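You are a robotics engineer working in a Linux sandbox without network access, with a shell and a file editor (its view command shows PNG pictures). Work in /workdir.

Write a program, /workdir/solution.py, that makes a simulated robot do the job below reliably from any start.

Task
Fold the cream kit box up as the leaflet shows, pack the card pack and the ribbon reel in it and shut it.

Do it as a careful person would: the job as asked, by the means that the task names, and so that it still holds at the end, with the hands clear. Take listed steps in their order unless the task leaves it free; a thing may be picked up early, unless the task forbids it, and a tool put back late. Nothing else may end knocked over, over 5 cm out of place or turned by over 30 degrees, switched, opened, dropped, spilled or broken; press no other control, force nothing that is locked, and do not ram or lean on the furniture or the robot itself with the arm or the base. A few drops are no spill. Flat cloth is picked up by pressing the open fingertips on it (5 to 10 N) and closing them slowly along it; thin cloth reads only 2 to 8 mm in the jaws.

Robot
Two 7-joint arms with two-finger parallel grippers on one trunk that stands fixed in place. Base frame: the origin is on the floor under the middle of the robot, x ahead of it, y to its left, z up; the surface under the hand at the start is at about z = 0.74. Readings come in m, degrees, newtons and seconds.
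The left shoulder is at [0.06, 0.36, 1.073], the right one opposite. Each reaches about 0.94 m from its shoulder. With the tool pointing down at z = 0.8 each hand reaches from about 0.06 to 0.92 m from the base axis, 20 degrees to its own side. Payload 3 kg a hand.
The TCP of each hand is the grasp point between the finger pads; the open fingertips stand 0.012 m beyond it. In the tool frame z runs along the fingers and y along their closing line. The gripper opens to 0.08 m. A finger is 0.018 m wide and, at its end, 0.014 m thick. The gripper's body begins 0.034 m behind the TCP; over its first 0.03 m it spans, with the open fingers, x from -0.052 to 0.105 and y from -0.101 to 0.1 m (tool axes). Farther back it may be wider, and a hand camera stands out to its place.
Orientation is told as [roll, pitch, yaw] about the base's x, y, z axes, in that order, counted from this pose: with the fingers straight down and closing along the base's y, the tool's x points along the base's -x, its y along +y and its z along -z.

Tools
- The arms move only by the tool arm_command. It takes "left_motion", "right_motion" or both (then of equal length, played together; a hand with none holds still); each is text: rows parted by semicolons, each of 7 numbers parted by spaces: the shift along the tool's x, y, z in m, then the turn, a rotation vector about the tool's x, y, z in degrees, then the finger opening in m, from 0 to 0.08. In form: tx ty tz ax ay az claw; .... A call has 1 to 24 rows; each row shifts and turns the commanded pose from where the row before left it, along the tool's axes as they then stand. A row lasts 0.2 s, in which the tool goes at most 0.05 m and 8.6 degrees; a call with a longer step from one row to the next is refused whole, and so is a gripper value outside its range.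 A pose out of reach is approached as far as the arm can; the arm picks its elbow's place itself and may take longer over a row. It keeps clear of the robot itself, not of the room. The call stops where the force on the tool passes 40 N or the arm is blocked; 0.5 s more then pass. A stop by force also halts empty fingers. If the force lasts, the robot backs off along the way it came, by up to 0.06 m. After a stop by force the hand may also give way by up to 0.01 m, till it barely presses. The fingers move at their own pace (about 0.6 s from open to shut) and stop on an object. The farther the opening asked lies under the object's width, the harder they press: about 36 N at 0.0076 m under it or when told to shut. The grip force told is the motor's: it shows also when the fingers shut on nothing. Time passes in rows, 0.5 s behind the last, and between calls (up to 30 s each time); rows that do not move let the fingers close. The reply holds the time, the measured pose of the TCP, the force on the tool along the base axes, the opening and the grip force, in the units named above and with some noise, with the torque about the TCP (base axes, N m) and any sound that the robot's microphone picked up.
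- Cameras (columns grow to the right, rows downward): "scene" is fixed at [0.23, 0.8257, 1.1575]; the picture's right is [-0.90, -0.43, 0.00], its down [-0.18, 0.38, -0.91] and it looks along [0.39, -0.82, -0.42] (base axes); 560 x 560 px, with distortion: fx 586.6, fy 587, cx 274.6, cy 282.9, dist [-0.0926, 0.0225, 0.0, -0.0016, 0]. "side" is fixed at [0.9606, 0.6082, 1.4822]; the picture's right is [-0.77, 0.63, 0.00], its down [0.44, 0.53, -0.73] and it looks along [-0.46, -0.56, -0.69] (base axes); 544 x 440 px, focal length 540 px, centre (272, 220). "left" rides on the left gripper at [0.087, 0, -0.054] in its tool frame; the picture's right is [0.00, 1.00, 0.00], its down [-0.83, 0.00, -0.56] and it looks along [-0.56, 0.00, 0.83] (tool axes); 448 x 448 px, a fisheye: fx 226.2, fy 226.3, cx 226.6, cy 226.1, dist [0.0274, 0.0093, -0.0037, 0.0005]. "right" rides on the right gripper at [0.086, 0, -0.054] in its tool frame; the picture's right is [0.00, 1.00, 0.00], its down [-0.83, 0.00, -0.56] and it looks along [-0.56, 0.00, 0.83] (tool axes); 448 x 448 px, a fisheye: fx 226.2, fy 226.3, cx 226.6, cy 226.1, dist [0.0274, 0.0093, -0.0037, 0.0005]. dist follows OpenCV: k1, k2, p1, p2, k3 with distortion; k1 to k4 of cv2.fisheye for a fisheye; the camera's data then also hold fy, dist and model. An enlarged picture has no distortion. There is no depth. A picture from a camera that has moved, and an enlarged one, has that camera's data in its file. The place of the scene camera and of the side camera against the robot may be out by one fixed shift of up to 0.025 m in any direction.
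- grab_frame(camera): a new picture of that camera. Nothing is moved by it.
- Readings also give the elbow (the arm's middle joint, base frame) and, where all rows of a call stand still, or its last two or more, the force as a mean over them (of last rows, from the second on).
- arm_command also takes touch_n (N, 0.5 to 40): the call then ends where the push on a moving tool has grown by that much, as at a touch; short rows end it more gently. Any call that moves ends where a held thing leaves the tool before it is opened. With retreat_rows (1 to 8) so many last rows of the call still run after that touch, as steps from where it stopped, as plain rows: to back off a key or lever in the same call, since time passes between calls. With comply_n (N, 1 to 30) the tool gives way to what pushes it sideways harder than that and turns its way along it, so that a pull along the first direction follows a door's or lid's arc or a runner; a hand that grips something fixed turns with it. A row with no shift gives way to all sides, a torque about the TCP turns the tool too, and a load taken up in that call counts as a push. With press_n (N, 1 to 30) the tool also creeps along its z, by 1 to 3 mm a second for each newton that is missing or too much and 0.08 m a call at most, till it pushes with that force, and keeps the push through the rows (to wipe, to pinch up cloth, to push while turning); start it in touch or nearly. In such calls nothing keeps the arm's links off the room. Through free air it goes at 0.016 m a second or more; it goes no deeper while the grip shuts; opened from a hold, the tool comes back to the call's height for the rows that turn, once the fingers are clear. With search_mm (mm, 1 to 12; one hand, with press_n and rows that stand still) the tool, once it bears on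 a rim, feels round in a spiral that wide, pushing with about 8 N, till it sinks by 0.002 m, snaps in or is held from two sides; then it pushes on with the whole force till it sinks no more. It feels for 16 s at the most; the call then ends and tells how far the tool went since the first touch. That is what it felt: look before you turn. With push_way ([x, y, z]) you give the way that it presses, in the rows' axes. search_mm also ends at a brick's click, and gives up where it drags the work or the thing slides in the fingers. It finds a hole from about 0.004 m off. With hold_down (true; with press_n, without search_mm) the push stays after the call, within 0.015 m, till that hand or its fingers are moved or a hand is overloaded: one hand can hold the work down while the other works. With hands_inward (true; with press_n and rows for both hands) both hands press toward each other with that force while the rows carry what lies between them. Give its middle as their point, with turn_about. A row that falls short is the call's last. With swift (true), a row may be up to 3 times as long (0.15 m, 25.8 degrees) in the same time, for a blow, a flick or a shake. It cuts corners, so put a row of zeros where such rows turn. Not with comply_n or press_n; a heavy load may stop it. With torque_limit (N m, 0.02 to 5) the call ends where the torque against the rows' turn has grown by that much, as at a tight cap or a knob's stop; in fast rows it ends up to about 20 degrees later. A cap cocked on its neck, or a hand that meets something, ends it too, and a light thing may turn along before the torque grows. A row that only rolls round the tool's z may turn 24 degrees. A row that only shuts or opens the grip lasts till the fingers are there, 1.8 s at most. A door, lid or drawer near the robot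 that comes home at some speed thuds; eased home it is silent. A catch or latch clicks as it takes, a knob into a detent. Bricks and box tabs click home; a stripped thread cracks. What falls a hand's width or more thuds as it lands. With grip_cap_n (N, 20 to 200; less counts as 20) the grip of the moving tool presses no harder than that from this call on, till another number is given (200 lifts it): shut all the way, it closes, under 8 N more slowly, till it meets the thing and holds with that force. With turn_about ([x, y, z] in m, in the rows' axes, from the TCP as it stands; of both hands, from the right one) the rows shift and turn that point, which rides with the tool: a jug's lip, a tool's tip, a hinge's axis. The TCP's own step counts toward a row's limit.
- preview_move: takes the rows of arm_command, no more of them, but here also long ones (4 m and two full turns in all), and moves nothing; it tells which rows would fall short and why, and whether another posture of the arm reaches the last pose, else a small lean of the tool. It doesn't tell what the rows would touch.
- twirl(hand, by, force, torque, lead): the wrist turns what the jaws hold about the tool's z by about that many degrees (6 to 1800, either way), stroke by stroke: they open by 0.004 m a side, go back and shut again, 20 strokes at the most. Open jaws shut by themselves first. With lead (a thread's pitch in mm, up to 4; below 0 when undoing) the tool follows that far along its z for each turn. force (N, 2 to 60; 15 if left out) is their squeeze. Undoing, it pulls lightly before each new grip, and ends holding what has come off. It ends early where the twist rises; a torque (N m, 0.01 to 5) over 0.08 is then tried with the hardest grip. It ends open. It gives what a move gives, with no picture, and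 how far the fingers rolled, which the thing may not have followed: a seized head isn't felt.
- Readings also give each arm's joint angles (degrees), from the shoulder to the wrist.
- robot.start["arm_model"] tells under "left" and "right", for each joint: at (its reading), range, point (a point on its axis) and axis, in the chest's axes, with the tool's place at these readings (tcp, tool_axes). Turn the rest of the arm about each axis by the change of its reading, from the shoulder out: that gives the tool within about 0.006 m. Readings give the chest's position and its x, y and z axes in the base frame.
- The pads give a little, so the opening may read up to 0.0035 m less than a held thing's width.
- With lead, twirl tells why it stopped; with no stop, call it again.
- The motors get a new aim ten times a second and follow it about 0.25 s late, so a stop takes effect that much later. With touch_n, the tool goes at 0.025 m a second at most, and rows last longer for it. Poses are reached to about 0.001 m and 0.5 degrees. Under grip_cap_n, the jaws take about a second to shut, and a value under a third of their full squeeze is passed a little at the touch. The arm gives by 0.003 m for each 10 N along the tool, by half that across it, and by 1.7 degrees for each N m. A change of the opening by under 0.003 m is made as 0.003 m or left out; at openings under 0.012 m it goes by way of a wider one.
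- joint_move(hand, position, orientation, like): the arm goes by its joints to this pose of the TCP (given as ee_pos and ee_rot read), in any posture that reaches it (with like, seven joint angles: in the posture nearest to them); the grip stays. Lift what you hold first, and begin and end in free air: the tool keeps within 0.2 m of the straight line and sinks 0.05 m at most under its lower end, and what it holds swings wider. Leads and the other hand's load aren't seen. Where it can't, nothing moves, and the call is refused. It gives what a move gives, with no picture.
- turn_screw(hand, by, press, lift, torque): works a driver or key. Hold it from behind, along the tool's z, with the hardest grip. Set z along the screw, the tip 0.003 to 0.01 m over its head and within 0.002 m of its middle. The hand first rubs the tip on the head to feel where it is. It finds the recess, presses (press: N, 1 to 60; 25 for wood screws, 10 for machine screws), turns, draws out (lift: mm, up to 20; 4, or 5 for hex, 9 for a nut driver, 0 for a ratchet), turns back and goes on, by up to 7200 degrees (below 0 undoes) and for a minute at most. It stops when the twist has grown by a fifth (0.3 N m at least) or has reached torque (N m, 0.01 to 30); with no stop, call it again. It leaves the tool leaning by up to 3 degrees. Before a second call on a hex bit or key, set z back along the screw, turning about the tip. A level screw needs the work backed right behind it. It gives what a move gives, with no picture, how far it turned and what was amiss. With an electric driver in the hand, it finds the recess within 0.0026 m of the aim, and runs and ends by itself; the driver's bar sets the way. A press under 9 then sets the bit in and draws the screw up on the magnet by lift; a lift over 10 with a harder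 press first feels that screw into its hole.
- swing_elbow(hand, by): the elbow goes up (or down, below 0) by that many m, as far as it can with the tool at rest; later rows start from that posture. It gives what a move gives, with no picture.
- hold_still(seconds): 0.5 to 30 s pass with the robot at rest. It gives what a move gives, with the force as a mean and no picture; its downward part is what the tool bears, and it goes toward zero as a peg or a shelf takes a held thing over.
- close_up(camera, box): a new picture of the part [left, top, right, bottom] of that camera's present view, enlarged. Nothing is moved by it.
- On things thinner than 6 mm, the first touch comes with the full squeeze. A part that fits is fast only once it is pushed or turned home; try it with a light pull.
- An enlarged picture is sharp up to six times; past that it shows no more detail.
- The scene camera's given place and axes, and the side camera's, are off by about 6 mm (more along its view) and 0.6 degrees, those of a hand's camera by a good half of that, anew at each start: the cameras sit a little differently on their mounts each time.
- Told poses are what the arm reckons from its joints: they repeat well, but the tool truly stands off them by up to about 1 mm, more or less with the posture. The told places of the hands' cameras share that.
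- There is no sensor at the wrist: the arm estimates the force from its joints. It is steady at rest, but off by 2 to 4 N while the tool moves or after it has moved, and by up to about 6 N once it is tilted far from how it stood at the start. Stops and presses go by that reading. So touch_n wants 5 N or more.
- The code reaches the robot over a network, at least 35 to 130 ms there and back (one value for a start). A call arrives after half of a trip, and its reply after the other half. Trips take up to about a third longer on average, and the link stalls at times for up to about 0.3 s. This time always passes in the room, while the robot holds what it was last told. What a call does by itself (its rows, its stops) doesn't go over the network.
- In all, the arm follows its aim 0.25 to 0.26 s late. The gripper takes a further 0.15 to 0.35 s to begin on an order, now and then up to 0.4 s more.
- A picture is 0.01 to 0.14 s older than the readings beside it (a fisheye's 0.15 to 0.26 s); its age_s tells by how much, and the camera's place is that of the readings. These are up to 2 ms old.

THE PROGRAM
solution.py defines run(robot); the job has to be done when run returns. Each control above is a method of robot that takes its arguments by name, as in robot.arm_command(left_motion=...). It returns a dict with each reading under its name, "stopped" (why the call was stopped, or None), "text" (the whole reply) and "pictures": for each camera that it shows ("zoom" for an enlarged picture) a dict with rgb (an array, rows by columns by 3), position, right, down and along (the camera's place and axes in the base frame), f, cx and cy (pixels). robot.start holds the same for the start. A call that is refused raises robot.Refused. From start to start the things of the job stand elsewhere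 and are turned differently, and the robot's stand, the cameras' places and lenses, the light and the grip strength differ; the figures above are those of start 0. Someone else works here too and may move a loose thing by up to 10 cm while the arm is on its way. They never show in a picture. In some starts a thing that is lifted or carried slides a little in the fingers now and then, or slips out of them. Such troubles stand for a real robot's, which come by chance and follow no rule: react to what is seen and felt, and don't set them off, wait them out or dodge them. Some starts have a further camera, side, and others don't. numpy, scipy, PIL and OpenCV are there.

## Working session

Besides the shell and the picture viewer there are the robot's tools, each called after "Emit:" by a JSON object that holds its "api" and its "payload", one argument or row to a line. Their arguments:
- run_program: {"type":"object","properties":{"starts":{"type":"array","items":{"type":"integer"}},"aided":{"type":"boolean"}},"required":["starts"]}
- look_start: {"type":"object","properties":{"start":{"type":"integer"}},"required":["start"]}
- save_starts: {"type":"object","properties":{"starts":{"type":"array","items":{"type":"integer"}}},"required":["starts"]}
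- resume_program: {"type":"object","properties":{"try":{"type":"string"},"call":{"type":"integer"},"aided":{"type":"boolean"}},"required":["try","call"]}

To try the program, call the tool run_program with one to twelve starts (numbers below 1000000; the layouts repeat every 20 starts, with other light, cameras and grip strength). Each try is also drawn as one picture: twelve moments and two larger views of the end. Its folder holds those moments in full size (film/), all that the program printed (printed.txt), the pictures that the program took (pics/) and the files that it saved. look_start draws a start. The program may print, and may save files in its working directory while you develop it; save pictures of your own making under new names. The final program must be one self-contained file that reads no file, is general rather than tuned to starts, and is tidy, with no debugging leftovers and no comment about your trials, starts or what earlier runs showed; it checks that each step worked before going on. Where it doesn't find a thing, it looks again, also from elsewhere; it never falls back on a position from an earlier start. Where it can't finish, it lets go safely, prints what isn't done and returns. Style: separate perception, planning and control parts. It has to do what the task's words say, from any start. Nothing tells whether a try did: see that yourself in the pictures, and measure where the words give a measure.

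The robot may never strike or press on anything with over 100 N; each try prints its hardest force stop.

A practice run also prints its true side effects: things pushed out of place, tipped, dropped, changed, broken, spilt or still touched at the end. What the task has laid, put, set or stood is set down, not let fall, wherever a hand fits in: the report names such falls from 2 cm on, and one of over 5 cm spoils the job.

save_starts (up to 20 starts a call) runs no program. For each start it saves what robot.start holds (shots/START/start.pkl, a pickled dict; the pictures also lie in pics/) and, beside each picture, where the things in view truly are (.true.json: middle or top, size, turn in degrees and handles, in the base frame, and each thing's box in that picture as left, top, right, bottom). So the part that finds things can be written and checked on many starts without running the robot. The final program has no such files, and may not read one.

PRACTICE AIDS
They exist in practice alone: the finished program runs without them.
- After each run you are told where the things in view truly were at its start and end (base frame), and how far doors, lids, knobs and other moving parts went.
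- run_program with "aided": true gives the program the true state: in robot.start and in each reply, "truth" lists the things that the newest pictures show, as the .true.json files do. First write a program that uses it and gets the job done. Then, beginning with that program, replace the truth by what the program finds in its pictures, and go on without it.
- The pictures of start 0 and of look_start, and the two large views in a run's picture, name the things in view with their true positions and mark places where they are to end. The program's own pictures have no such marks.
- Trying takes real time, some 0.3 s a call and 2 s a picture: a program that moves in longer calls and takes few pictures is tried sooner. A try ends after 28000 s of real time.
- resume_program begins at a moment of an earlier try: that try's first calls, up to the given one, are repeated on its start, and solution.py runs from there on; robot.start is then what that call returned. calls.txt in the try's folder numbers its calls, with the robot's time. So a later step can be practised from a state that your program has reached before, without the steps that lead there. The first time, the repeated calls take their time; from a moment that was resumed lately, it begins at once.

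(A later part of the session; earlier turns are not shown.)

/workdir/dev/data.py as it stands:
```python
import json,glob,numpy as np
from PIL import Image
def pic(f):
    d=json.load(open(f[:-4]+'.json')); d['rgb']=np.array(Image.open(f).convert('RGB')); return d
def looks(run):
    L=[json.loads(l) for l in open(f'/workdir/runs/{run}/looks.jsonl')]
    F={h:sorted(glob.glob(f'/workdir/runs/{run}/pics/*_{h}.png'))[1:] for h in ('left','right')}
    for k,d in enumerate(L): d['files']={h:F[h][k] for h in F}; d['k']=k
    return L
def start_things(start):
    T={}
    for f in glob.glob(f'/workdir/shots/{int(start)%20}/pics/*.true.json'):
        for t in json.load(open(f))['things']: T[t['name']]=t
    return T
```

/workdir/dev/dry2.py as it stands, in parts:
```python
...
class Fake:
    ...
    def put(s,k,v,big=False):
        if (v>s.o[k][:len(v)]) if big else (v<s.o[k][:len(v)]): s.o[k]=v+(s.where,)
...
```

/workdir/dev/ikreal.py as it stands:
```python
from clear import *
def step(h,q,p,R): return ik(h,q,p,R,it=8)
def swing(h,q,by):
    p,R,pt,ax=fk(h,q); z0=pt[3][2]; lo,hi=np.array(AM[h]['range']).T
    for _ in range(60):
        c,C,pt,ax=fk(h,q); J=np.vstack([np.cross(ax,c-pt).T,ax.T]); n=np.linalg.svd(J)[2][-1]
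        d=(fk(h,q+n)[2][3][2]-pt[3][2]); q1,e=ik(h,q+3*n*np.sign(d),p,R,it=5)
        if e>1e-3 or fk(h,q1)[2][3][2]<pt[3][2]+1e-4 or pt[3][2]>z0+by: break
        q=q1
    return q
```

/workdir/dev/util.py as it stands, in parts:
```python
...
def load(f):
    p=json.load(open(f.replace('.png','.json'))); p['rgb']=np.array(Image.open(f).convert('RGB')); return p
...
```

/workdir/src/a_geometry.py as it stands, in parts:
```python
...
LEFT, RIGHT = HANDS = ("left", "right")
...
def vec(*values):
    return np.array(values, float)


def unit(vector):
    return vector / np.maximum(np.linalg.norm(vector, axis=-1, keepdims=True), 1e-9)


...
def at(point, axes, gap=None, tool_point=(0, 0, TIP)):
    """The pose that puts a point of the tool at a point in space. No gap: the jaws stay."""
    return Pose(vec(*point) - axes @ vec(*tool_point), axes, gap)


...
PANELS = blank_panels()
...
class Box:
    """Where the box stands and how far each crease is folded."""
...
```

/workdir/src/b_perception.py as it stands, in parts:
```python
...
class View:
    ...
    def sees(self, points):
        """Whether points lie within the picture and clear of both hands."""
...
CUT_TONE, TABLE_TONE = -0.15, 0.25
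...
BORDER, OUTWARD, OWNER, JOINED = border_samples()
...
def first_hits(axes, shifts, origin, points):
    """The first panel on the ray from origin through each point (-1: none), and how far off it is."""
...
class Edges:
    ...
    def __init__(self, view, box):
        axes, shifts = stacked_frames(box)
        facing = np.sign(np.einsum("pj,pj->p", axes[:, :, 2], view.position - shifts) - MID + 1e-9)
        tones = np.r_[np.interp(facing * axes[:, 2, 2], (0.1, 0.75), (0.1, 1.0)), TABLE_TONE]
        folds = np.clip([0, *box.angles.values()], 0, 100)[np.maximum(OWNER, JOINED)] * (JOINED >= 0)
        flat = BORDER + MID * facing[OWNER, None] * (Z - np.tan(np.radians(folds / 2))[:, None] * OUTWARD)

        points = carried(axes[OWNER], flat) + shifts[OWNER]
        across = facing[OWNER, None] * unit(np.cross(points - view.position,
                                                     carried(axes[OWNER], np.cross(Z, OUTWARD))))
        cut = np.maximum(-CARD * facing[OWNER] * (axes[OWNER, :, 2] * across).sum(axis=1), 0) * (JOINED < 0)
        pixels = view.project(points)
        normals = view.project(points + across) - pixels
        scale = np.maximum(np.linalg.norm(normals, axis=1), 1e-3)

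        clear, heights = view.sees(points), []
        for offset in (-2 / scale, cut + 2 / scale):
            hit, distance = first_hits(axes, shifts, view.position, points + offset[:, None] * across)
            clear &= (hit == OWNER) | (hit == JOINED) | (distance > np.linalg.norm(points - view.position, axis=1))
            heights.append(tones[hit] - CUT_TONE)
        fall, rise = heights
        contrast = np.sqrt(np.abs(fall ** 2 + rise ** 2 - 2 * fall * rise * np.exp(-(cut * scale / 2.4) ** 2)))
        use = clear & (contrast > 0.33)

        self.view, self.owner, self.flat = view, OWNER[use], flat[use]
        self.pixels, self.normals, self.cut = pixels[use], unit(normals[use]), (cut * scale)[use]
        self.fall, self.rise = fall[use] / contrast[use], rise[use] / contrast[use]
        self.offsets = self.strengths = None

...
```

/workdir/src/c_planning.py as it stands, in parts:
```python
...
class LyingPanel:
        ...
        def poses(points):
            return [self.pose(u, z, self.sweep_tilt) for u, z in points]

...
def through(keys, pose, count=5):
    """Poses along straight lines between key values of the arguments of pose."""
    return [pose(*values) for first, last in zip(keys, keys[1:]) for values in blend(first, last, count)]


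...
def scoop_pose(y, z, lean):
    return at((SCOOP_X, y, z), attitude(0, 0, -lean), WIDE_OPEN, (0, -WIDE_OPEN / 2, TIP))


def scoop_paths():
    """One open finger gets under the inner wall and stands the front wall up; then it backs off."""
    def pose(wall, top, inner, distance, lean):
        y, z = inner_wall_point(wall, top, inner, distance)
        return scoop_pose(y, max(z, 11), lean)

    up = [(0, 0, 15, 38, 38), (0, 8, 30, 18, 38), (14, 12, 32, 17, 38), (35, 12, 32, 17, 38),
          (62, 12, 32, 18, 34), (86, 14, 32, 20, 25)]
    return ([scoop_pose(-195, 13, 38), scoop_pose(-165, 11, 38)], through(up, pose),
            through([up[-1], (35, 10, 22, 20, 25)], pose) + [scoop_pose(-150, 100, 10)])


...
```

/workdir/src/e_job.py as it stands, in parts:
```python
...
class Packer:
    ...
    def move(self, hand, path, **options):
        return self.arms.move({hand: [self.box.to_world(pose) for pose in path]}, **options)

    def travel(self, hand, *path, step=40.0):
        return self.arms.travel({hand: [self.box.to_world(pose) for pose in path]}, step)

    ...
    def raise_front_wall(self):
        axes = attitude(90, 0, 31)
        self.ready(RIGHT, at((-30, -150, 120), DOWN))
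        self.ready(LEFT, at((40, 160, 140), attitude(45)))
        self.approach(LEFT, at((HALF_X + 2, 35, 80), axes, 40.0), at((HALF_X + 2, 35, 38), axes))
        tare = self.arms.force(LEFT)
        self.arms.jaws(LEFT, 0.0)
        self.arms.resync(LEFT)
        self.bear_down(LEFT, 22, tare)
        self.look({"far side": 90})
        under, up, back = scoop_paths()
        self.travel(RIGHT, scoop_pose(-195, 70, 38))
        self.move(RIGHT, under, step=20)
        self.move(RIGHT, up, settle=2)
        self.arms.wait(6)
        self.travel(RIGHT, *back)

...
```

View /tmp/o.png

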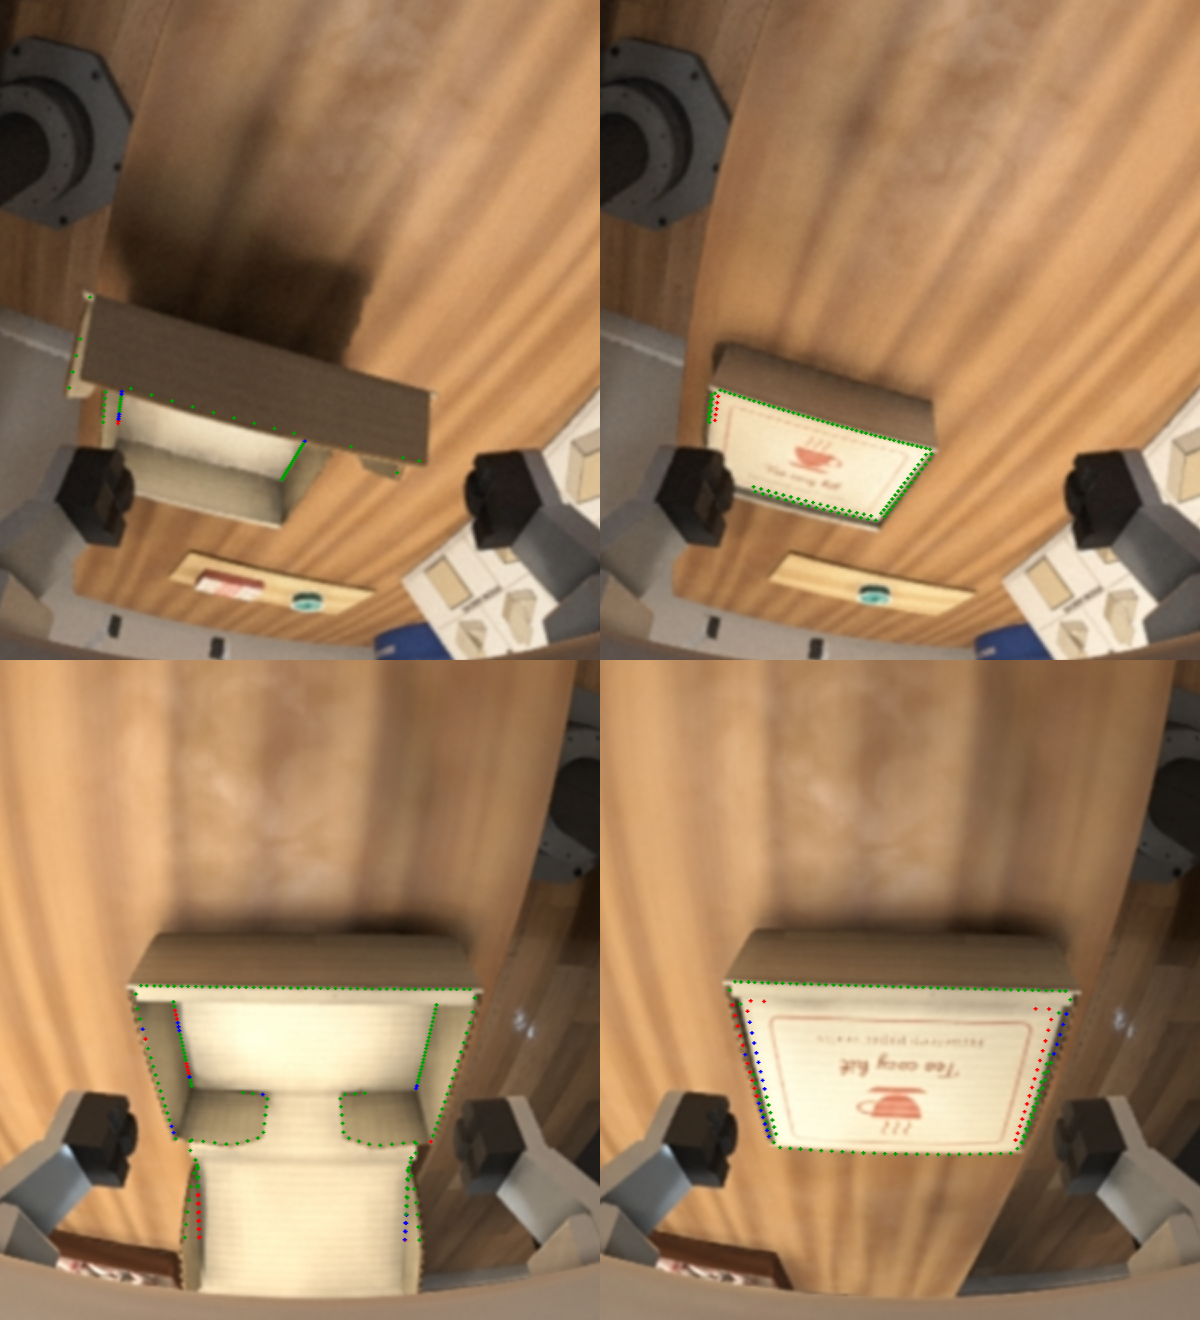

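```bash
cd /workdir && python3 - <<'E'
s=open('src/b_perception.py').read()
old=s[s.index("        clear, heights = view.sees(points), []"):s.index("        fall, rise = heights")]
new='''        clear, heights = view.sees(points), []
        for offset, neighbour in ((-2 / scale, OWNER), (cut + 2 / scale, JOINED)):
            hit, distance = first_hits(axes, shifts, view.position, points + offset[:, None] * across)
            clear &= (hit == OWNER) | (hit == neighbour) | (distance > np.linalg.norm(points - view.position, axis=1))
            heights.append(tones[hit] - CUT_TONE)
'''
s=s.replace(old,new)
open('src/b_perception.py','w').write(s)
E
python3 dev/tr.py 062_start11 | grep -E "^(13|17|21|27|32|37|38) "; cat dev/dry2.py dev/drys.sh; cat dev/clear.py | head -60
```

```text
13 PARK [ 0.9  0.5 -0.1] 0.93 n482 1.6s search 0.0 
17 PARK [ 0.8  0.6 -0.2] 0.92 n481 1.1s search 0.0 
21 PARK [ 1.3  1.  -0. ] 0.85 n469 0.9s search 0.1 WT=93/80
27 PARK [ 1.1  1.4 -0.2] 0.85 n535 0.4s search 0.1 
32 PARK [ 0.8  1.1 -0.1] 0.75 n364 1.1s search 0.1 F=51/47
37 look [ 0.3  1.  -0.4] 0.81 n222 0.1s  
38 PARK [-0.   0.9 -0.5] 0.86 n284 0.9s search 0.1 
"""dry run of src/*: dry2.py x y yaw [first last]; prints clearances for each look"""
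import os
os.environ['OMP_NUM_THREADS']=os.environ['OPENBLAS_NUM_THREADS']='1'
import sys, inspect
sys.path.insert(0,'/workdir/dev')
from clear import *
import ikreal
G={}
exec(''.join(open('/workdir/src/'+f).read() for f in ('a_geometry.py','c_planning.py','d_arms.py','e_job.py')),G)
pose=[float(v) for v in sys.argv[1:4]]; ALL=os.environ.get('ALL'); LEAF=float(os.environ.get('LEAF',172))
class Fake:
    class Refused(Exception): pass
    def __init__(s):
        s.start=dict(TR.start(0),arm_model=AM)
        s.q={h:np.array(s.start[h+'_joint angles'],float) for h in ('left','right')}
        s.p={h:(V(*s.start[h+'_ee_pos']),rpy(s.start[h+'_ee_rot']),0.08) for h in s.q}
        for h in s.q: s.q[h],_=track(h,s.q[h],*s.p[h][:2])
        s.t=0; s.n=0; s.reset(); s.P=None
    def reset(s): s.o=dict(hands=(999,),arms=(999,),lim=(999,),err=(0,),wall=(999,),leaf=(999,))
    def put(s,k,v,big=False):
        if (v>s.o[k][:len(v)]) if big else (v<s.o[k][:len(v)]): s.o[k]=v+(s.where,)
    def reply(s):
        r={'t':s.t,'stopped':None,'text':''}
        for h in s.q:
            p,R,g=s.p[h]; r[h+'_ee_pos']=list(p); r[h+'_ee_rot']=list(Rot.from_matrix(R@DOWN).as_euler('xyz',degrees=True))
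            r[h+'_ft_force']=[0,0,0]; r[h+'_ft_torque']=[0,0,0]; r[h+'_finger_gap']=g; r[h+'_joint angles']=list(s.q[h]); r[h+'_gripper_force']=0; r[h+'_elbow']=list(fk(h,s.q[h])[2][3])
        return r
    def joint_move(s,hand,position,orientation,like):
        q0=s.q[hand]; s.q[hand],e=ik(hand,like,*s.p[hand][:2]); s.n+=1
        s.dev=max(getattr(s,'dev',0),np.linalg.norm(fk(hand,(q0+s.q[hand])/2)[0]-s.p[hand][0])); return s.reply()
    def arm_command(s,left_motion=None,right_motion=None,**kw):
        s.where='/'.join(f'{f.function}:{f.lineno-OFF}' for f in inspect.stack()[1:7][::-1] if f.function not in ('move','travel','<module>','<lambda>','go') and f.lineno>OFF)
        M={h:[[float(v) for v in r.split()] for r in m.split(';')] for h,m in (('left',left_motion),('right',right_motion)) if m}
        n=len(next(iter(M.values()))); assert n<=24; s.n+=1
        for i in range(n):
            for h,m in M.items():
                p,R,g=s.p[h]; r=m[i]; assert np.linalg.norm(r[:3])<=0.05 and np.linalg.norm(r[3:6])<=8.6,(r,s.where)
                s.p[h]=(p+R@V(*r[:3]),R@Rot.from_rotvec(r[3:6],degrees=True).as_matrix(),r[6])
                s.q[h],e=ikreal.step(h,s.q[h],*s.p[h][:2]); s.put('err',(round(e*1000),h[0]),True)
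                lo,hi=np.array(AM[h]['range']).T; d=np.minimum(s.q[h]-lo,hi-s.q[h]); s.put('lim',(round(d.min()),h[0]+str(int(d.argmin())+1)))
            s.t+=0.2
            if i%3==2 or i==n-1:
                s.put('wall',(round(1000*min(min(a[1],b[1])-r for n,a,b,r in caps('right',s.q['right']))),))
                if np.linalg.norm(s.p['left'][0]-s.p['right'][0])<0.3: s.put('hands',hand_hand(s.p['left'],s.p['right']))
                s.put('arms',arms(s.q['left'],s.q['right'],s.p['left'],s.p['right']))
                for h in M:
                    for nm,Q in hand_pts(h,s.p[h]).items():
                        Q=(Q*1000-s.P.box.origin)@s.P.box.axes; s.put('leaf',(round((LEAF+0.72*Q[:,2]-Q[:,0]).min()*0.81),h[0],nm))
        s.t+=0.5
        return s.reply()
    def hold_still(s,seconds): s.t+=seconds; return s.reply()
OFF=sum(len(open('/workdir/src/'+f).read().split('\n'))-1 for f in ('a_geometry.py','c_planning.py','d_arms.py'))
def report(tag=''):
    o=F.o; bad={'hands':o['hands'][0]<18,'arms':o['arms'][0]<28,'lim':o['lim'][0]<4,'err':o['err'][0]>1,'wall':o['wall'][0]<-510,'leaf':o['leaf'][0]<2}
    t=' '.join(f"{k}{v}".replace("'","").replace(' ','') for k,v in o.items() if bad[k] or (ALL and len(v)>1))
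    if t: print(f'#{F.n}',tag,t,*([np.round(F.q['left']),np.round(F.q['right'])] if os.environ.get('Q') else []))
    F.reset()
class Eyes:
    def __init__(s,*a): pass
    def follow(s,box,expected): return box.folded(expected)
    def find_box(s,box,expected): return box.folded(expected)
    def find_thing(s,name):
        from collections import namedtuple
        return namedtuple('T','position yaw bottom width')(V(pose[0]+(60 if 'reel' in name else -70),-200,756),0,748,55)
G['Eyes']=Eyes
exec(os.environ.get('SET',''),G)
F=Fake(); P=F.P=G['Packer'](F); P.box=G['Box'](*pose)
P.arms.travel({h:[p] for h,p in G['calibration_views'](P.box)[0].items()}); P.park(); report()
steps=P.stages(); names=[s.what for s in steps]
i0=[i for i,s in enumerate(names) if sys.argv[4] in s][0] if len(sys.argv)>4 else 1
i1=[i for i,s in enumerate(names) if sys.argv[5] in s][0] if len(sys.argv)>5 else 99
for st in steps[:i0]: P.box=P.box.folded(st.usual)
for st in steps[i0:i1+1]:
    st.action(); report(); P.park(); report(st.what); P.inspect(st.usual)
print(pose,'calls',F.n,'t',round(F.t),'dev',round(1000*getattr(F,'dev',0)))
#!/bin/bash
# drys.sh "x y yaw" ... ; env STEPS
cd /workdir; i=0
for p in "$@"; do python3 dev/dry2.py $p $STEPS > /tmp/dry_$i.txt 2>&1 & i=$((i+1)); if (( i % 2 == 0 )); then wait; fi; done; wait
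for ((k=0;k<i;k++)); do cat /tmp/dry_$k.txt; done
from model import *
from scipy.spatial import ConvexHull
from functools import lru_cache
def hull(P,d=7):
    H=ConvexHull(P); eq=np.unique(np.round(H.equations,4),axis=0); pts=[P[H.vertices]]
    for s in H.simplices:
        a,b,c=P[s]; n=max(1,int(max(np.linalg.norm(b-a),np.linalg.norm(c-a),np.linalg.norm(c-b))/d))
        pts.append(np.array([a+(b-a)*i/n+(c-a)*j/n for i in range(n+1) for j in range(n+1-i)]))
    pts=np.vstack(pts); _,i=np.unique(np.round(pts/d*1.2),axis=0,return_index=True)
    return eq,np.vstack([P[H.vertices],pts[i]])
@lru_cache(None)
def parts(h,g):
    s=1 if h=='left' else -1
    P={'bar':np.vstack([boxc((-18,18),(-97,97),(-34,)),boxc((-20,20),(-102,102),(-42,-90)),boxc((-32,32),(-20,20),(-92,-100)),boxc((-10,10),(-s*102,),(-120,))]),
       'block':boxc((-52,-32),(-20,20),(-84,-44)),
       'cam':boxc((-13,13),(-13,13),(-26,0))@CAMR+V(87,0,-54),
       'stalk':np.vstack([boxc((85,92),(-5,5),(-62,-72)),boxc((20,27),(-5,5),(-95,-105))]),
       'pilot':np.vstack([boxc((-30,30),(s*88,),(-120,-102)),boxc((-42,42),(-30,30),(-150,-102))])}
    for t in (1,-1):
        P['f%d'%t]=np.vstack([boxc((-9,9),(t*g,t*(g+14)),(12,-6)),boxc((-10,10),(t*(g+12),t*(g+26)),(-34,))])
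    return {n:hull(p,7 if n[0]!='f' else 5) for n,p in P.items()}
def sd(eq,p): return (p@eq[:,:3].T+eq[:,3]).max(1)
def hand_hand(L,R):
    out=[]
    (pl,Rl,gl),(pr,Rr,gr)=L,R
    M=Rl.T@Rr; t=Rl.T@(pr-pl)*1000
    A=parts('left',round(gl*500)); B=parts('right',round(gr*500))
    for b,(eb,qb) in B.items():
        qb=qb@M.T+t
        for a,(ea,qa) in A.items():
            d=sd(ea,qb).min()
            if d<40: d=max(d,sd(eb,(qa-t)@M).min())
            out.append((round(d),a,b))
    return min(out)
def hand_pts(h,H,skip=()):
    p,R,g=H
    return {n:q/1000@R.T+p for n,(e,q) in parts(h,round(g*500)).items() if n[0] not in skip}
def pt_caps(P,C):
    out=[]
    for n,a,b,r in C:
        t=np.clip((P-a)@(b-a)/max((b-a)@(b-a),1e-9),0,1)
        out.append((round(1000*(np.linalg.norm(P-a-t[:,None]*(b-a),axis=1).min()-r)),n))
    return min(out)
@lru_cache(None)
def ppts(n):
    P=np.array(PANELS[n][3],float)
    E=np.vstack([P[i]+(P[(i+1)%len(P)]-P[i])*np.linspace(0,1,2+int(np.linalg.norm(P[(i+1)%len(P)]-P[i])/5))[:,None] for i in range(len(P))])
    G=np.array([(x,y) for x in np.arange(P[:,0].min(),P[:,0].max(),10) for y in np.arange(P[:,1].min(),P[:,1].max(),10) if cv2.pointPolygonTest(P.astype(np.float32),(x,y),False)>0]).reshape(-1,2)
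    Q=np.vstack([E,G]); return np.c_[Q,np.full(len(Q),1.5)]
def hand_card(h,H,c,B,ang,fingers=False):
    p,R,g=H; out=[(99,'','')]
    for n in PANELS:
        Rp,t=ptf(n,ang); Q=ppts(n)@Rp.T+t; Q=Q[Q[:,2]>5]
        if not len(Q): continue
        Q=((Q/1000@B.T+c)-p)@R*1000
        for a,(e,q) in parts(h,round(g*500)).items():
            if a[0]=='f' and not fingers: continue
            out.append((round(sd(e,Q).min()-1.5),a,n))
    for a,P in hand_pts(h,H,'f').items(): out.append((round((P[:,2].min()-0.743)*1000),a,'flat'))
    return min(out)
```

```bash
cd /workdir && python3 - <<'E'
s=open('dev/dry2.py').read()
s=s.replace("s.put('leaf',(round((LEAF","LOW.append(Q[Q[:,2]<60]); s.put('leaf',(round((LEAF")
s=s.replace("class Fake:","LOW=[]\nclass Fake:")
s=s.replace("if i%3==2 or i==n-1:","if i%3==2 or i==n-1 or os.environ.get('LOW'):")
s+="if os.environ.get('LOW'): np.save('/tmp/low.npy',np.vstack(LOW).astype(np.float32))\n"
open('dev/dry2.py','w').write(s)
E
LOW=1 python3 dev/dry2.py 485 90 0 "raise the edges" "raise the back" && python3 - <<'E'
exec(open('/workdir/dev/pv.py').read())
Q=np.load('/tmp/low.npy'); H=np.full((200,260),60.0)
i=np.clip(((Q[:,0]+300)/3).astype(int),0,199); j=np.clip(((Q[:,1]+360)/3).astype(int),0,259); np.minimum.at(H,(i,j),Q[:,2])
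H=cv2.erode(H,np.ones((2,2)))
im=np.full(H.shape+(3,),255,np.uint8); im[H<45]=(200,220,255); im[H<28]=(255,220,80); im[H<18]=(255,150,50); im[H<10]=(220,0,0)
im=cv2.resize(im,None,fx=4,fy=4,interpolation=0)
for p in PANELS.values(): cv2.polylines(im,[np.int32(((p.outline+(300,360))/3*4)[:,::-1])],True,(0,0,0),1)
for y in range(-350,400,50): cv2.line(im,(int((y+360)/3*4),0),(int((y+360)/3*4),800),(170,170,170),1); cv2.putText(im,str(y),(int((y+360)/3*4),12),0,.4,(0,0,0))
for x in range(-250,300,50): cv2.line(im,(0,int((x+300)/3*4)),(1040,int((x+300)/3*4)),(170,170,170),1); cv2.putText(im,str(x),(0,int((x+300)/3*4)),0,.4,(0,0,0))
Image.fromarray(im).save('/tmp/o.png')
E
```

```text
#61  hands(17,bar,bar,raise_edges:205/bite:111)
#268  leaf(1,l,block,fold_far_wing:299/bite_and_sweep:136/sweep:127)
#332  arms(24,w6,l7,crease_flap:312/bite_and_sweep:133/bite:111)
[485.0, 90.0, 0.0] calls 360 t 723 dev 5
```

View /tmp/o.png

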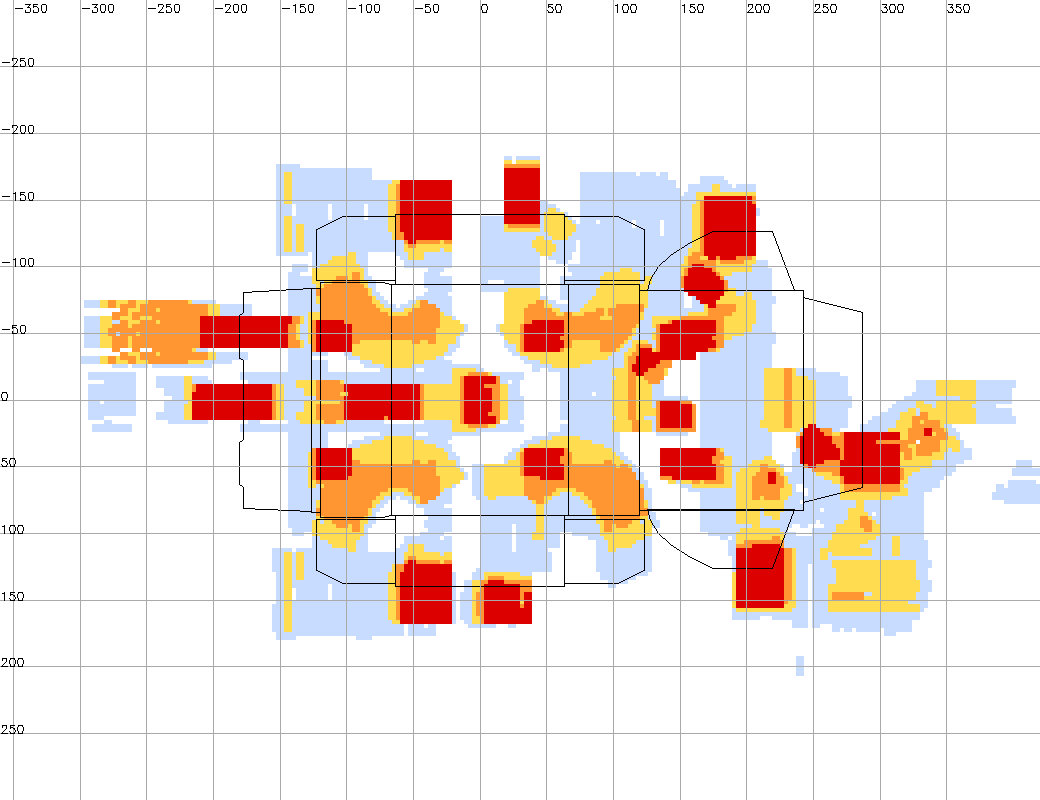

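```bash
cd /workdir && cat dev/scan.py | head -20; python3 - <<'E'
exec(open('/workdir/dev/pv.py').read())
for s in range(20):
    T=start_things(s)
    f=lambda n:(f"{T[n]['centre'][0]*1000:.0f},{T[n]['centre'][1]*1000:.0f},{T[n]['yaw']:.0f}" if n in T else '-')
    print(s,'box',f('cream kit box'),'board',f('goods board'),'pack',f('card pack'),'reel',f('ribbon reel'),'leaf',f('leaflet'),[ (n,f(n)) for n in T if not n.startswith('cream') and n not in ('goods board','card pack','ribbon reel','leaflet')])
E
```

```text
import os,sys,subprocess,re
from concurrent.futures import ThreadPoolExecutor
def one(c):
    o=subprocess.run(['python3','dev/dry.py','16',*map(str,c)],capture_output=True,text=True,env=dict(os.environ,OMP_NUM_THREADS='1',OPENBLAS_NUM_THREADS='1')); bad=[]
    for l in o.stdout.replace("'","").split('\n'):
        m=re.match(r'(.{12}) t=(\d+) hands\((-?\d+).*arms\((-?\d+).*lim\((-?\d+),?( \w, \d)?\) err(\d+) wall(\S+)',l)
        if not m: continue
        n=m[1].strip()+'@'+m[2]
        if int(m[4])<22: bad.append(f'{n}:arm{m[4]}')
        if int(m[7])>1: bad.append(f'{n}:ERR{m[7]}{m[6]}')
        elif int(m[5])<3: bad.append(f'{n}:lim{m[6]}')
    return f'{c} '+' '.join(bad)+o.stderr[-60:].replace('\n',' ')
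C=eval(sys.argv[1])
with ThreadPoolExecutor(2) as ex:
    for r in ex.map(one,C): print(r)
0 box 623,159,29 board 663,-162,-88 pack 593,-164,-85 reel 723,-160,-88 leaf 901,150,-81 []
1 box 539,65,-14 board 609,-233,-101 pack 540,-220,-98 reel 668,-245,-101 leaf 818,127,-95 []
2 box 471,112,1 board 481,-200,88 pack 551,-203,91 reel 421,-198,88 leaf 712,125,-90 []
3 box 403,160,-19 board 443,-169,97 pack 512,-161,100 reel 383,-176,97 leaf 760,166,-82 []
4 box 644,160,24 board 560,-203,117 pack 623,-170,120 reel 507,-230,117 leaf - []
5 box 504,95,27 board 537,-185,-76 pack 470,-202,-73 reel 596,-170,-76 leaf 819,69,-90 []
6 box 450,129,-21 board 445,-179,62 pack 507,-212,65 reel 392,-151,62 leaf 787,36,-109 []
7 box 583,136,-4 board 506,-162,109 pack 572,-139,112 reel 449,-181,109 leaf - []
8 box 398,3,12 board - pack 353,-310,-81 reel 482,-296,-84 leaf 750,63,-86 []
9 box 632,91,-21 board 609,-229,101 pack 678,-216,104 reel 550,-240,101 leaf - []
10 box 414,158,13 board 459,-169,96 pack 528,-162,99 reel 399,-175,96 leaf 789,89,-102 []
11 box 686,90,15 board 732,-252,-95 pack 662,-247,-92 reel 792,-257,-95 leaf - []
12 box 569,107,-6 board 676,-195,-87 pack 606,-199,-84 reel 736,-192,-87 leaf - []
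13 box 459,169,-3 board 478,-180,-114 pack 414,-151,-111 reel 533,-204,-114 leaf - []
14 box 531,16,9 board 565,-276,-74 pack 497,-294,-71 reel 623,-260,-74 leaf - []
15 box 422,168,0 board 515,-173,-79 pack 446,-186,-76 reel 573,-162,-79 leaf 721,217,-101 []
16 box 537,17,4 board 609,-257,-88 pack 539,-259,-85 reel 669,-255,-88 leaf 888,-13,-93 []
17 box 487,134,-17 board 513,-197,-79 pack 444,-211,-76 reel 572,-185,-79 leaf 748,145,-100 []
18 box 567,97,-27 board 589,-222,95 pack 659,-216,98 reel 529,-226,95 leaf - []
19 box 572,113,9 board 550,-238,-105 pack 483,-219,-102 reel 608,-254,-105 leaf - []
```

```bash
cd /workdir && time dev/drys.sh "485 165 0" "485 190 0" "430 165 0" "440 190 0" "540 165 0" "485 175 -10" | cut -c1-220
```

```text
#63  hands(16,bar,bar,raise_edges:205/bite:111)
#340  arms(21,w6,l7,crease_flap:312/bite_and_sweep:133/bite:111)
#410  arms(27,w6,l7,shut_lid:361)
[485.0, 165.0, 0.0] calls 417 t 814 dev 3
#63  hands(16,bar,bar,raise_edges:205/bite:111)
#334  arms(22,w6,l7,crease_flap:312/bite_and_sweep:133/bite:111)
[485.0, 190.0, 0.0] calls 409 t 814 dev 3
#63  hands(17,bar,bar,raise_edges:205/bite:111)
#344  arms(21,w6,l7,crease_flap:312/bite_and_sweep:133/bite:111)
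[430.0, 165.0, 0.0] calls 422 t 813 dev 3
#66  hands(16,bar,bar,raise_edges:205/bite:111)
#350  arms(22,w6,l7,crease_flap:312/bite_and_sweep:133/bite:111)
[440.0, 190.0, 0.0] calls 428 t 814 dev 3
#63  hands(16,bar,bar,raise_edges:205/bite:111)
#86  lim(0,r2,stand_sides:219/sweep:127) err(40,r,stand_sides:219/sweep:126)
#89 stand the sides up lim(0,r2,park:57) err(40,r,park:57)
#107  arms(2,cam,l7,fold_front_ears:228/fold_ear:141) lim(0,r2,fold_front_ears:227/ready:32) err(40,r,fold_front_ears:227/ready:32)
#111 fold the front ears in lim(0,r2,park:54) err(40,r,park:54)
#135  arms(-48,w6,fore2,fold_back_ears:235/fold_ear:141) lim(0,r2,fold_back_ears:231/hold:88/approach:79) err(40,r,fold_back_ears:231/hold:88/approach:79)
#139 fold the back ears in arms(-18,bar,w6,park:54) lim(0,r2,park:54) err(40,r,park:54)
#151  arms(-29,cam,l7,raise_front_wall:252) lim(0,r2,raise_front_wall:242/ready:32) err(40,r,raise_front_wall:242/ready:32)
#154 raise the front wall lim(0,r2,park:57) err(40,r,park:57)
#221  lim(0,r2,lock_front_wall:278/ready:32) err(40,r,lock_front_wall:278/ready:32)
#225 roll the front wall in and lock its tabs lim(0,r2,park:54) err(40,r,park:54)
#253  lim(0,r2,fold_far_wing:297/ready:32) err(40,r,fold_far_wing:297/ready:32)
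#257 fold the lid's far wing lim(0,r2,park:54) err(40,r,park:54)
#288  lim(0,r1,fold_near_wing:305/bite_and_sweep:133/bite:100) err(40,r,fold_near_wing:303/ready:32)
#291 fold the lid's near wing lim(0,r2,park:57) err(40,r,park:57)
#316  arms(24,w6,l7,crease_flap:312/bite_and_sweep:133/bite:111) lim(0,r2,crease_flap:310/ready:32) err(40,r,crease_flap:310/ready:32)
#320 crease the lid's flap lim(0,r2,park:54) err(40,r,park:54)
#337  arms(7,bar,w6,raise_back_wall:334) lim(0,r2,raise_back_wall:315/ready:32) err(40,r,raise_back_wall:315/ready:32)
#341 raise the back wall lim(0,r2,park:54) err(40,r,park:54)
#349  lim(0,r2,pack:341) err(40,r,pack:341)
#352 pack the card pack lim(0,r2,park:54) err(40,r,park:54)
#360  lim(0,r2,pack:341) err(40,r,pack:341)
#363 pack the ribbon reel lim(0,r2,park:54) err(40,r,park:54)
#378  arms(-52,l7,w6,shut_lid:367) lim(0,r2,shut_lid:354/ready:32) err(40,r,shut_lid:354/ready:32)
#381 shut the lid arms(-51,bar,w6,park:54) lim(0,r2,park:57) err(40,r,park:57)
[540.0, 165.0, 0.0] calls 381 t 814 dev 112
#62  hands(16,bar,bar,raise_edges:205/bite:111)
#156  arms(9,fore2,w6,raise_front_wall:253) lim(0,r6,raise_front_wall:252) err(40,r,raise_front_wall:255) wall(-531,raise_front_wall:251)
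#159 raise the front wall arms(3,w6,w6,park:57) lim(0,r6,park:57) err(40,r,park:57)
#226  lim(0,r5,lock_front_wall:278/ready:32) err(40,r,lock_front_wall:278/ready:32)
#231 roll the front wall in and lock its tabs lim(0,r5,park:57) err(40,r,park:54)
#261  arms(-6,fore2,w6,fold_far_wing:298/hold:89) lim(0,r2,fold_far_wing:298/hold:90/bear_down:85) err(40,r,fold_far_wing:297/ready:32)
#268 fold the lid's far wing arms(-28,fore2,w6,park:57) lim(0,r4,park:54) err(40,r,park:54)
#297  arms(-91,upper,l7,fold_near_wing:303/ready:32) lim(0,r2,fold_near_wing:305/bite_and_sweep:133/bite:100) err(40,r,fold_near_wing:303/ready:32)
#302 fold the lid's near wing arms(12,elbow,l7,park:54) lim(0,r2,park:57) err(40,r,park:57)
#327  arms(19,fore2,l7,crease_flap:312/bite_and_sweep:133/bite:111) lim(0,r2,crease_flap:311/hold:88/approach:79) err(40,r,crease_flap:310/ready:32)
#400  arms(21,w6,l7,shut_lid:361)
[485.0, 175.0, -10.0] calls 405 t 812 dev 410
real	1m47.484s
user	3m29.278s
sys	0m0.557s
```

```bash
cd /workdir && python3 - <<'E'
s=open('src/c_planning.py').read()
s=s.replace("return ([scoop_pose(-195, 13, 38), scoop_pose(-165, 11, 38)], through(up, pose),","return ([scoop_pose(-200, 60, 26), scoop_pose(-184, 11, 26), scoop_pose(-165, 11, 38)], through(up, pose),")
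open('src/c_planning.py','w').write(s)
s=open('src/e_job.py').read()
s=s.replace('''        self.travel(RIGHT, scoop_pose(-195, 70, 38))
        self.move(RIGHT, under, step=20)
''','''        self.travel(RIGHT, under[0])
        self.move(RIGHT, under[1:], step=15)
''')
open('src/e_job.py','w').write(s)
s=open('dev/dry2.py').read()
s=s.replace("            s.t+=0.2\n","            s.t+=0.2\n            for h in M: POSES.append((h,s.where,(s.p[h][0]*1000-s.P.box.origin)@s.P.box.axes,s.P.box.axes.T@s.p[h][1],s.q[h].copy()))\n")
s=s.replace("LOW=[]\n","LOW=[]; POSES=[]\n")
s+="import pickle; pickle.dump(POSES,open('/tmp/poses.pkl','wb'))\n"
open('dev/dry2.py','w').write(s)
E
python3 dev/dry2.py 485 90 0 && python3 - <<'E'
exec(open('/workdir/dev/pv.py').read())
import pickle
P=pickle.load(open('/tmp/poses.pkl','rb'))
SH={'left':vec(60,360,1073),'right':vec(60,-360,1073)}
def reach(h,p,R,box):
    w=box.origin+box.axes@p; z=box.axes@R[:,2]; f=w-207*z; d=f-SH[h]; r=unit(d-z*(d@z)); return np.linalg.norm(f-88*r-SH[h])
for place in ((485,90,0),(546,90,0),(545,130,0),(540,165,0),(485,190,0),(545,130,-8),(545,130,8),(560,50,0),(420,60,0)):
    b=Box(*place); out={}
    for h,w,p,R,q in P:
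        k=(h[0],w.split('/')[0].split(':')[0]); r=reach(h,p,R,b)
        if r>out.get(k,(0,))[0]: out[k]=(r,p)
    top=sorted(out.items(),key=lambda kv:-kv[1][0])[:4]
    print(place,[(k,round(v[0]),np.round(v[1]).astype(int).tolist()) for k,v in top])
E
```

```text
#61  hands(17,bar,bar,raise_edges:205/bite:111)
#329  arms(24,w6,l7,crease_flap:312/bite_and_sweep:133/bite:111)
[485.0, 90.0, 0.0] calls 405 t 813 dev 5
(485, 90, 0) [(('r', 'stand_sides'), 642, [153, 18, 19]), (('r', 'raise_edges'), 621, [136, -42, 20]), (('r', 'fold_near_wing'), 610, [-140, 187, 112]), (('r', 'crease_flap'), 607, [-17, 146, 23])]
(546, 90, 0) [(('r', 'stand_sides'), 691, [153, 18, 19]), (('r', 'raise_edges'), 673, [136, -42, 20]), (('r', 'crease_flap'), 642, [-17, 146, 23]), (('r', 'fold_front_ears'), 640, [122, -107, 43])]
(545, 130, 0) [(('r', 'stand_sides'), 713, [153, 18, 19]), (('r', 'raise_edges'), 692, [136, -42, 20]), (('r', 'crease_flap'), 673, [-17, 146, 23]), (('r', 'fold_near_wing'), 672, [-140, 187, 112])]
(540, 165, 0) [(('r', 'stand_sides'), 730, [153, 18, 19]), (('r', 'raise_edges'), 707, [136, -42, 20]), (('r', 'fold_near_wing'), 701, [-140, 187, 112]), (('r', 'crease_flap'), 698, [-17, 146, 23])]
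(485, 190, 0) [(('r', 'stand_sides'), 705, [153, 18, 19]), (('r', 'fold_near_wing'), 702, [-140, 187, 112]), (('r', 'crease_flap'), 690, [-17, 146, 23]), (('r', 'park'), 687, [-18, 144, 25])]
(545, 130, -8) [(('r', 'fold_near_wing'), 700, [-140, 187, 112]), (('r', 'stand_sides'), 697, [153, 18, 19]), (('r', 'crease_flap'), 686, [-17, 146, 23]), (('r', 'park'), 683, [-18, 144, 25])]
(545, 130, 8) [(('r', 'stand_sides'), 727, [153, 18, 19]), (('r', 'raise_edges'), 713, [136, -42, 20]), (('r', 'fold_front_ears'), 682, [122, -107, 43]), (('r', 'crease_flap'), 658, [-17, 146, 23])]
(560, 50, 0) [(('r', 'stand_sides'), 681, [153, 18, 19]), (('r', 'raise_edges'), 667, [136, -42, 20]), (('r', 'fold_front_ears'), 635, [122, -107, 43]), (('l', 'park'), 625, [55, -51, 107])]
(420, 60, 0) [(('r', 'stand_sides'), 574, [153, 18, 19]), (('r', 'fold_near_wing'), 558, [-140, 187, 112]), (('r', 'raise_edges'), 551, [136, -42, 20]), (('r', 'crease_flap'), 548, [-17, 146, 23])]
```

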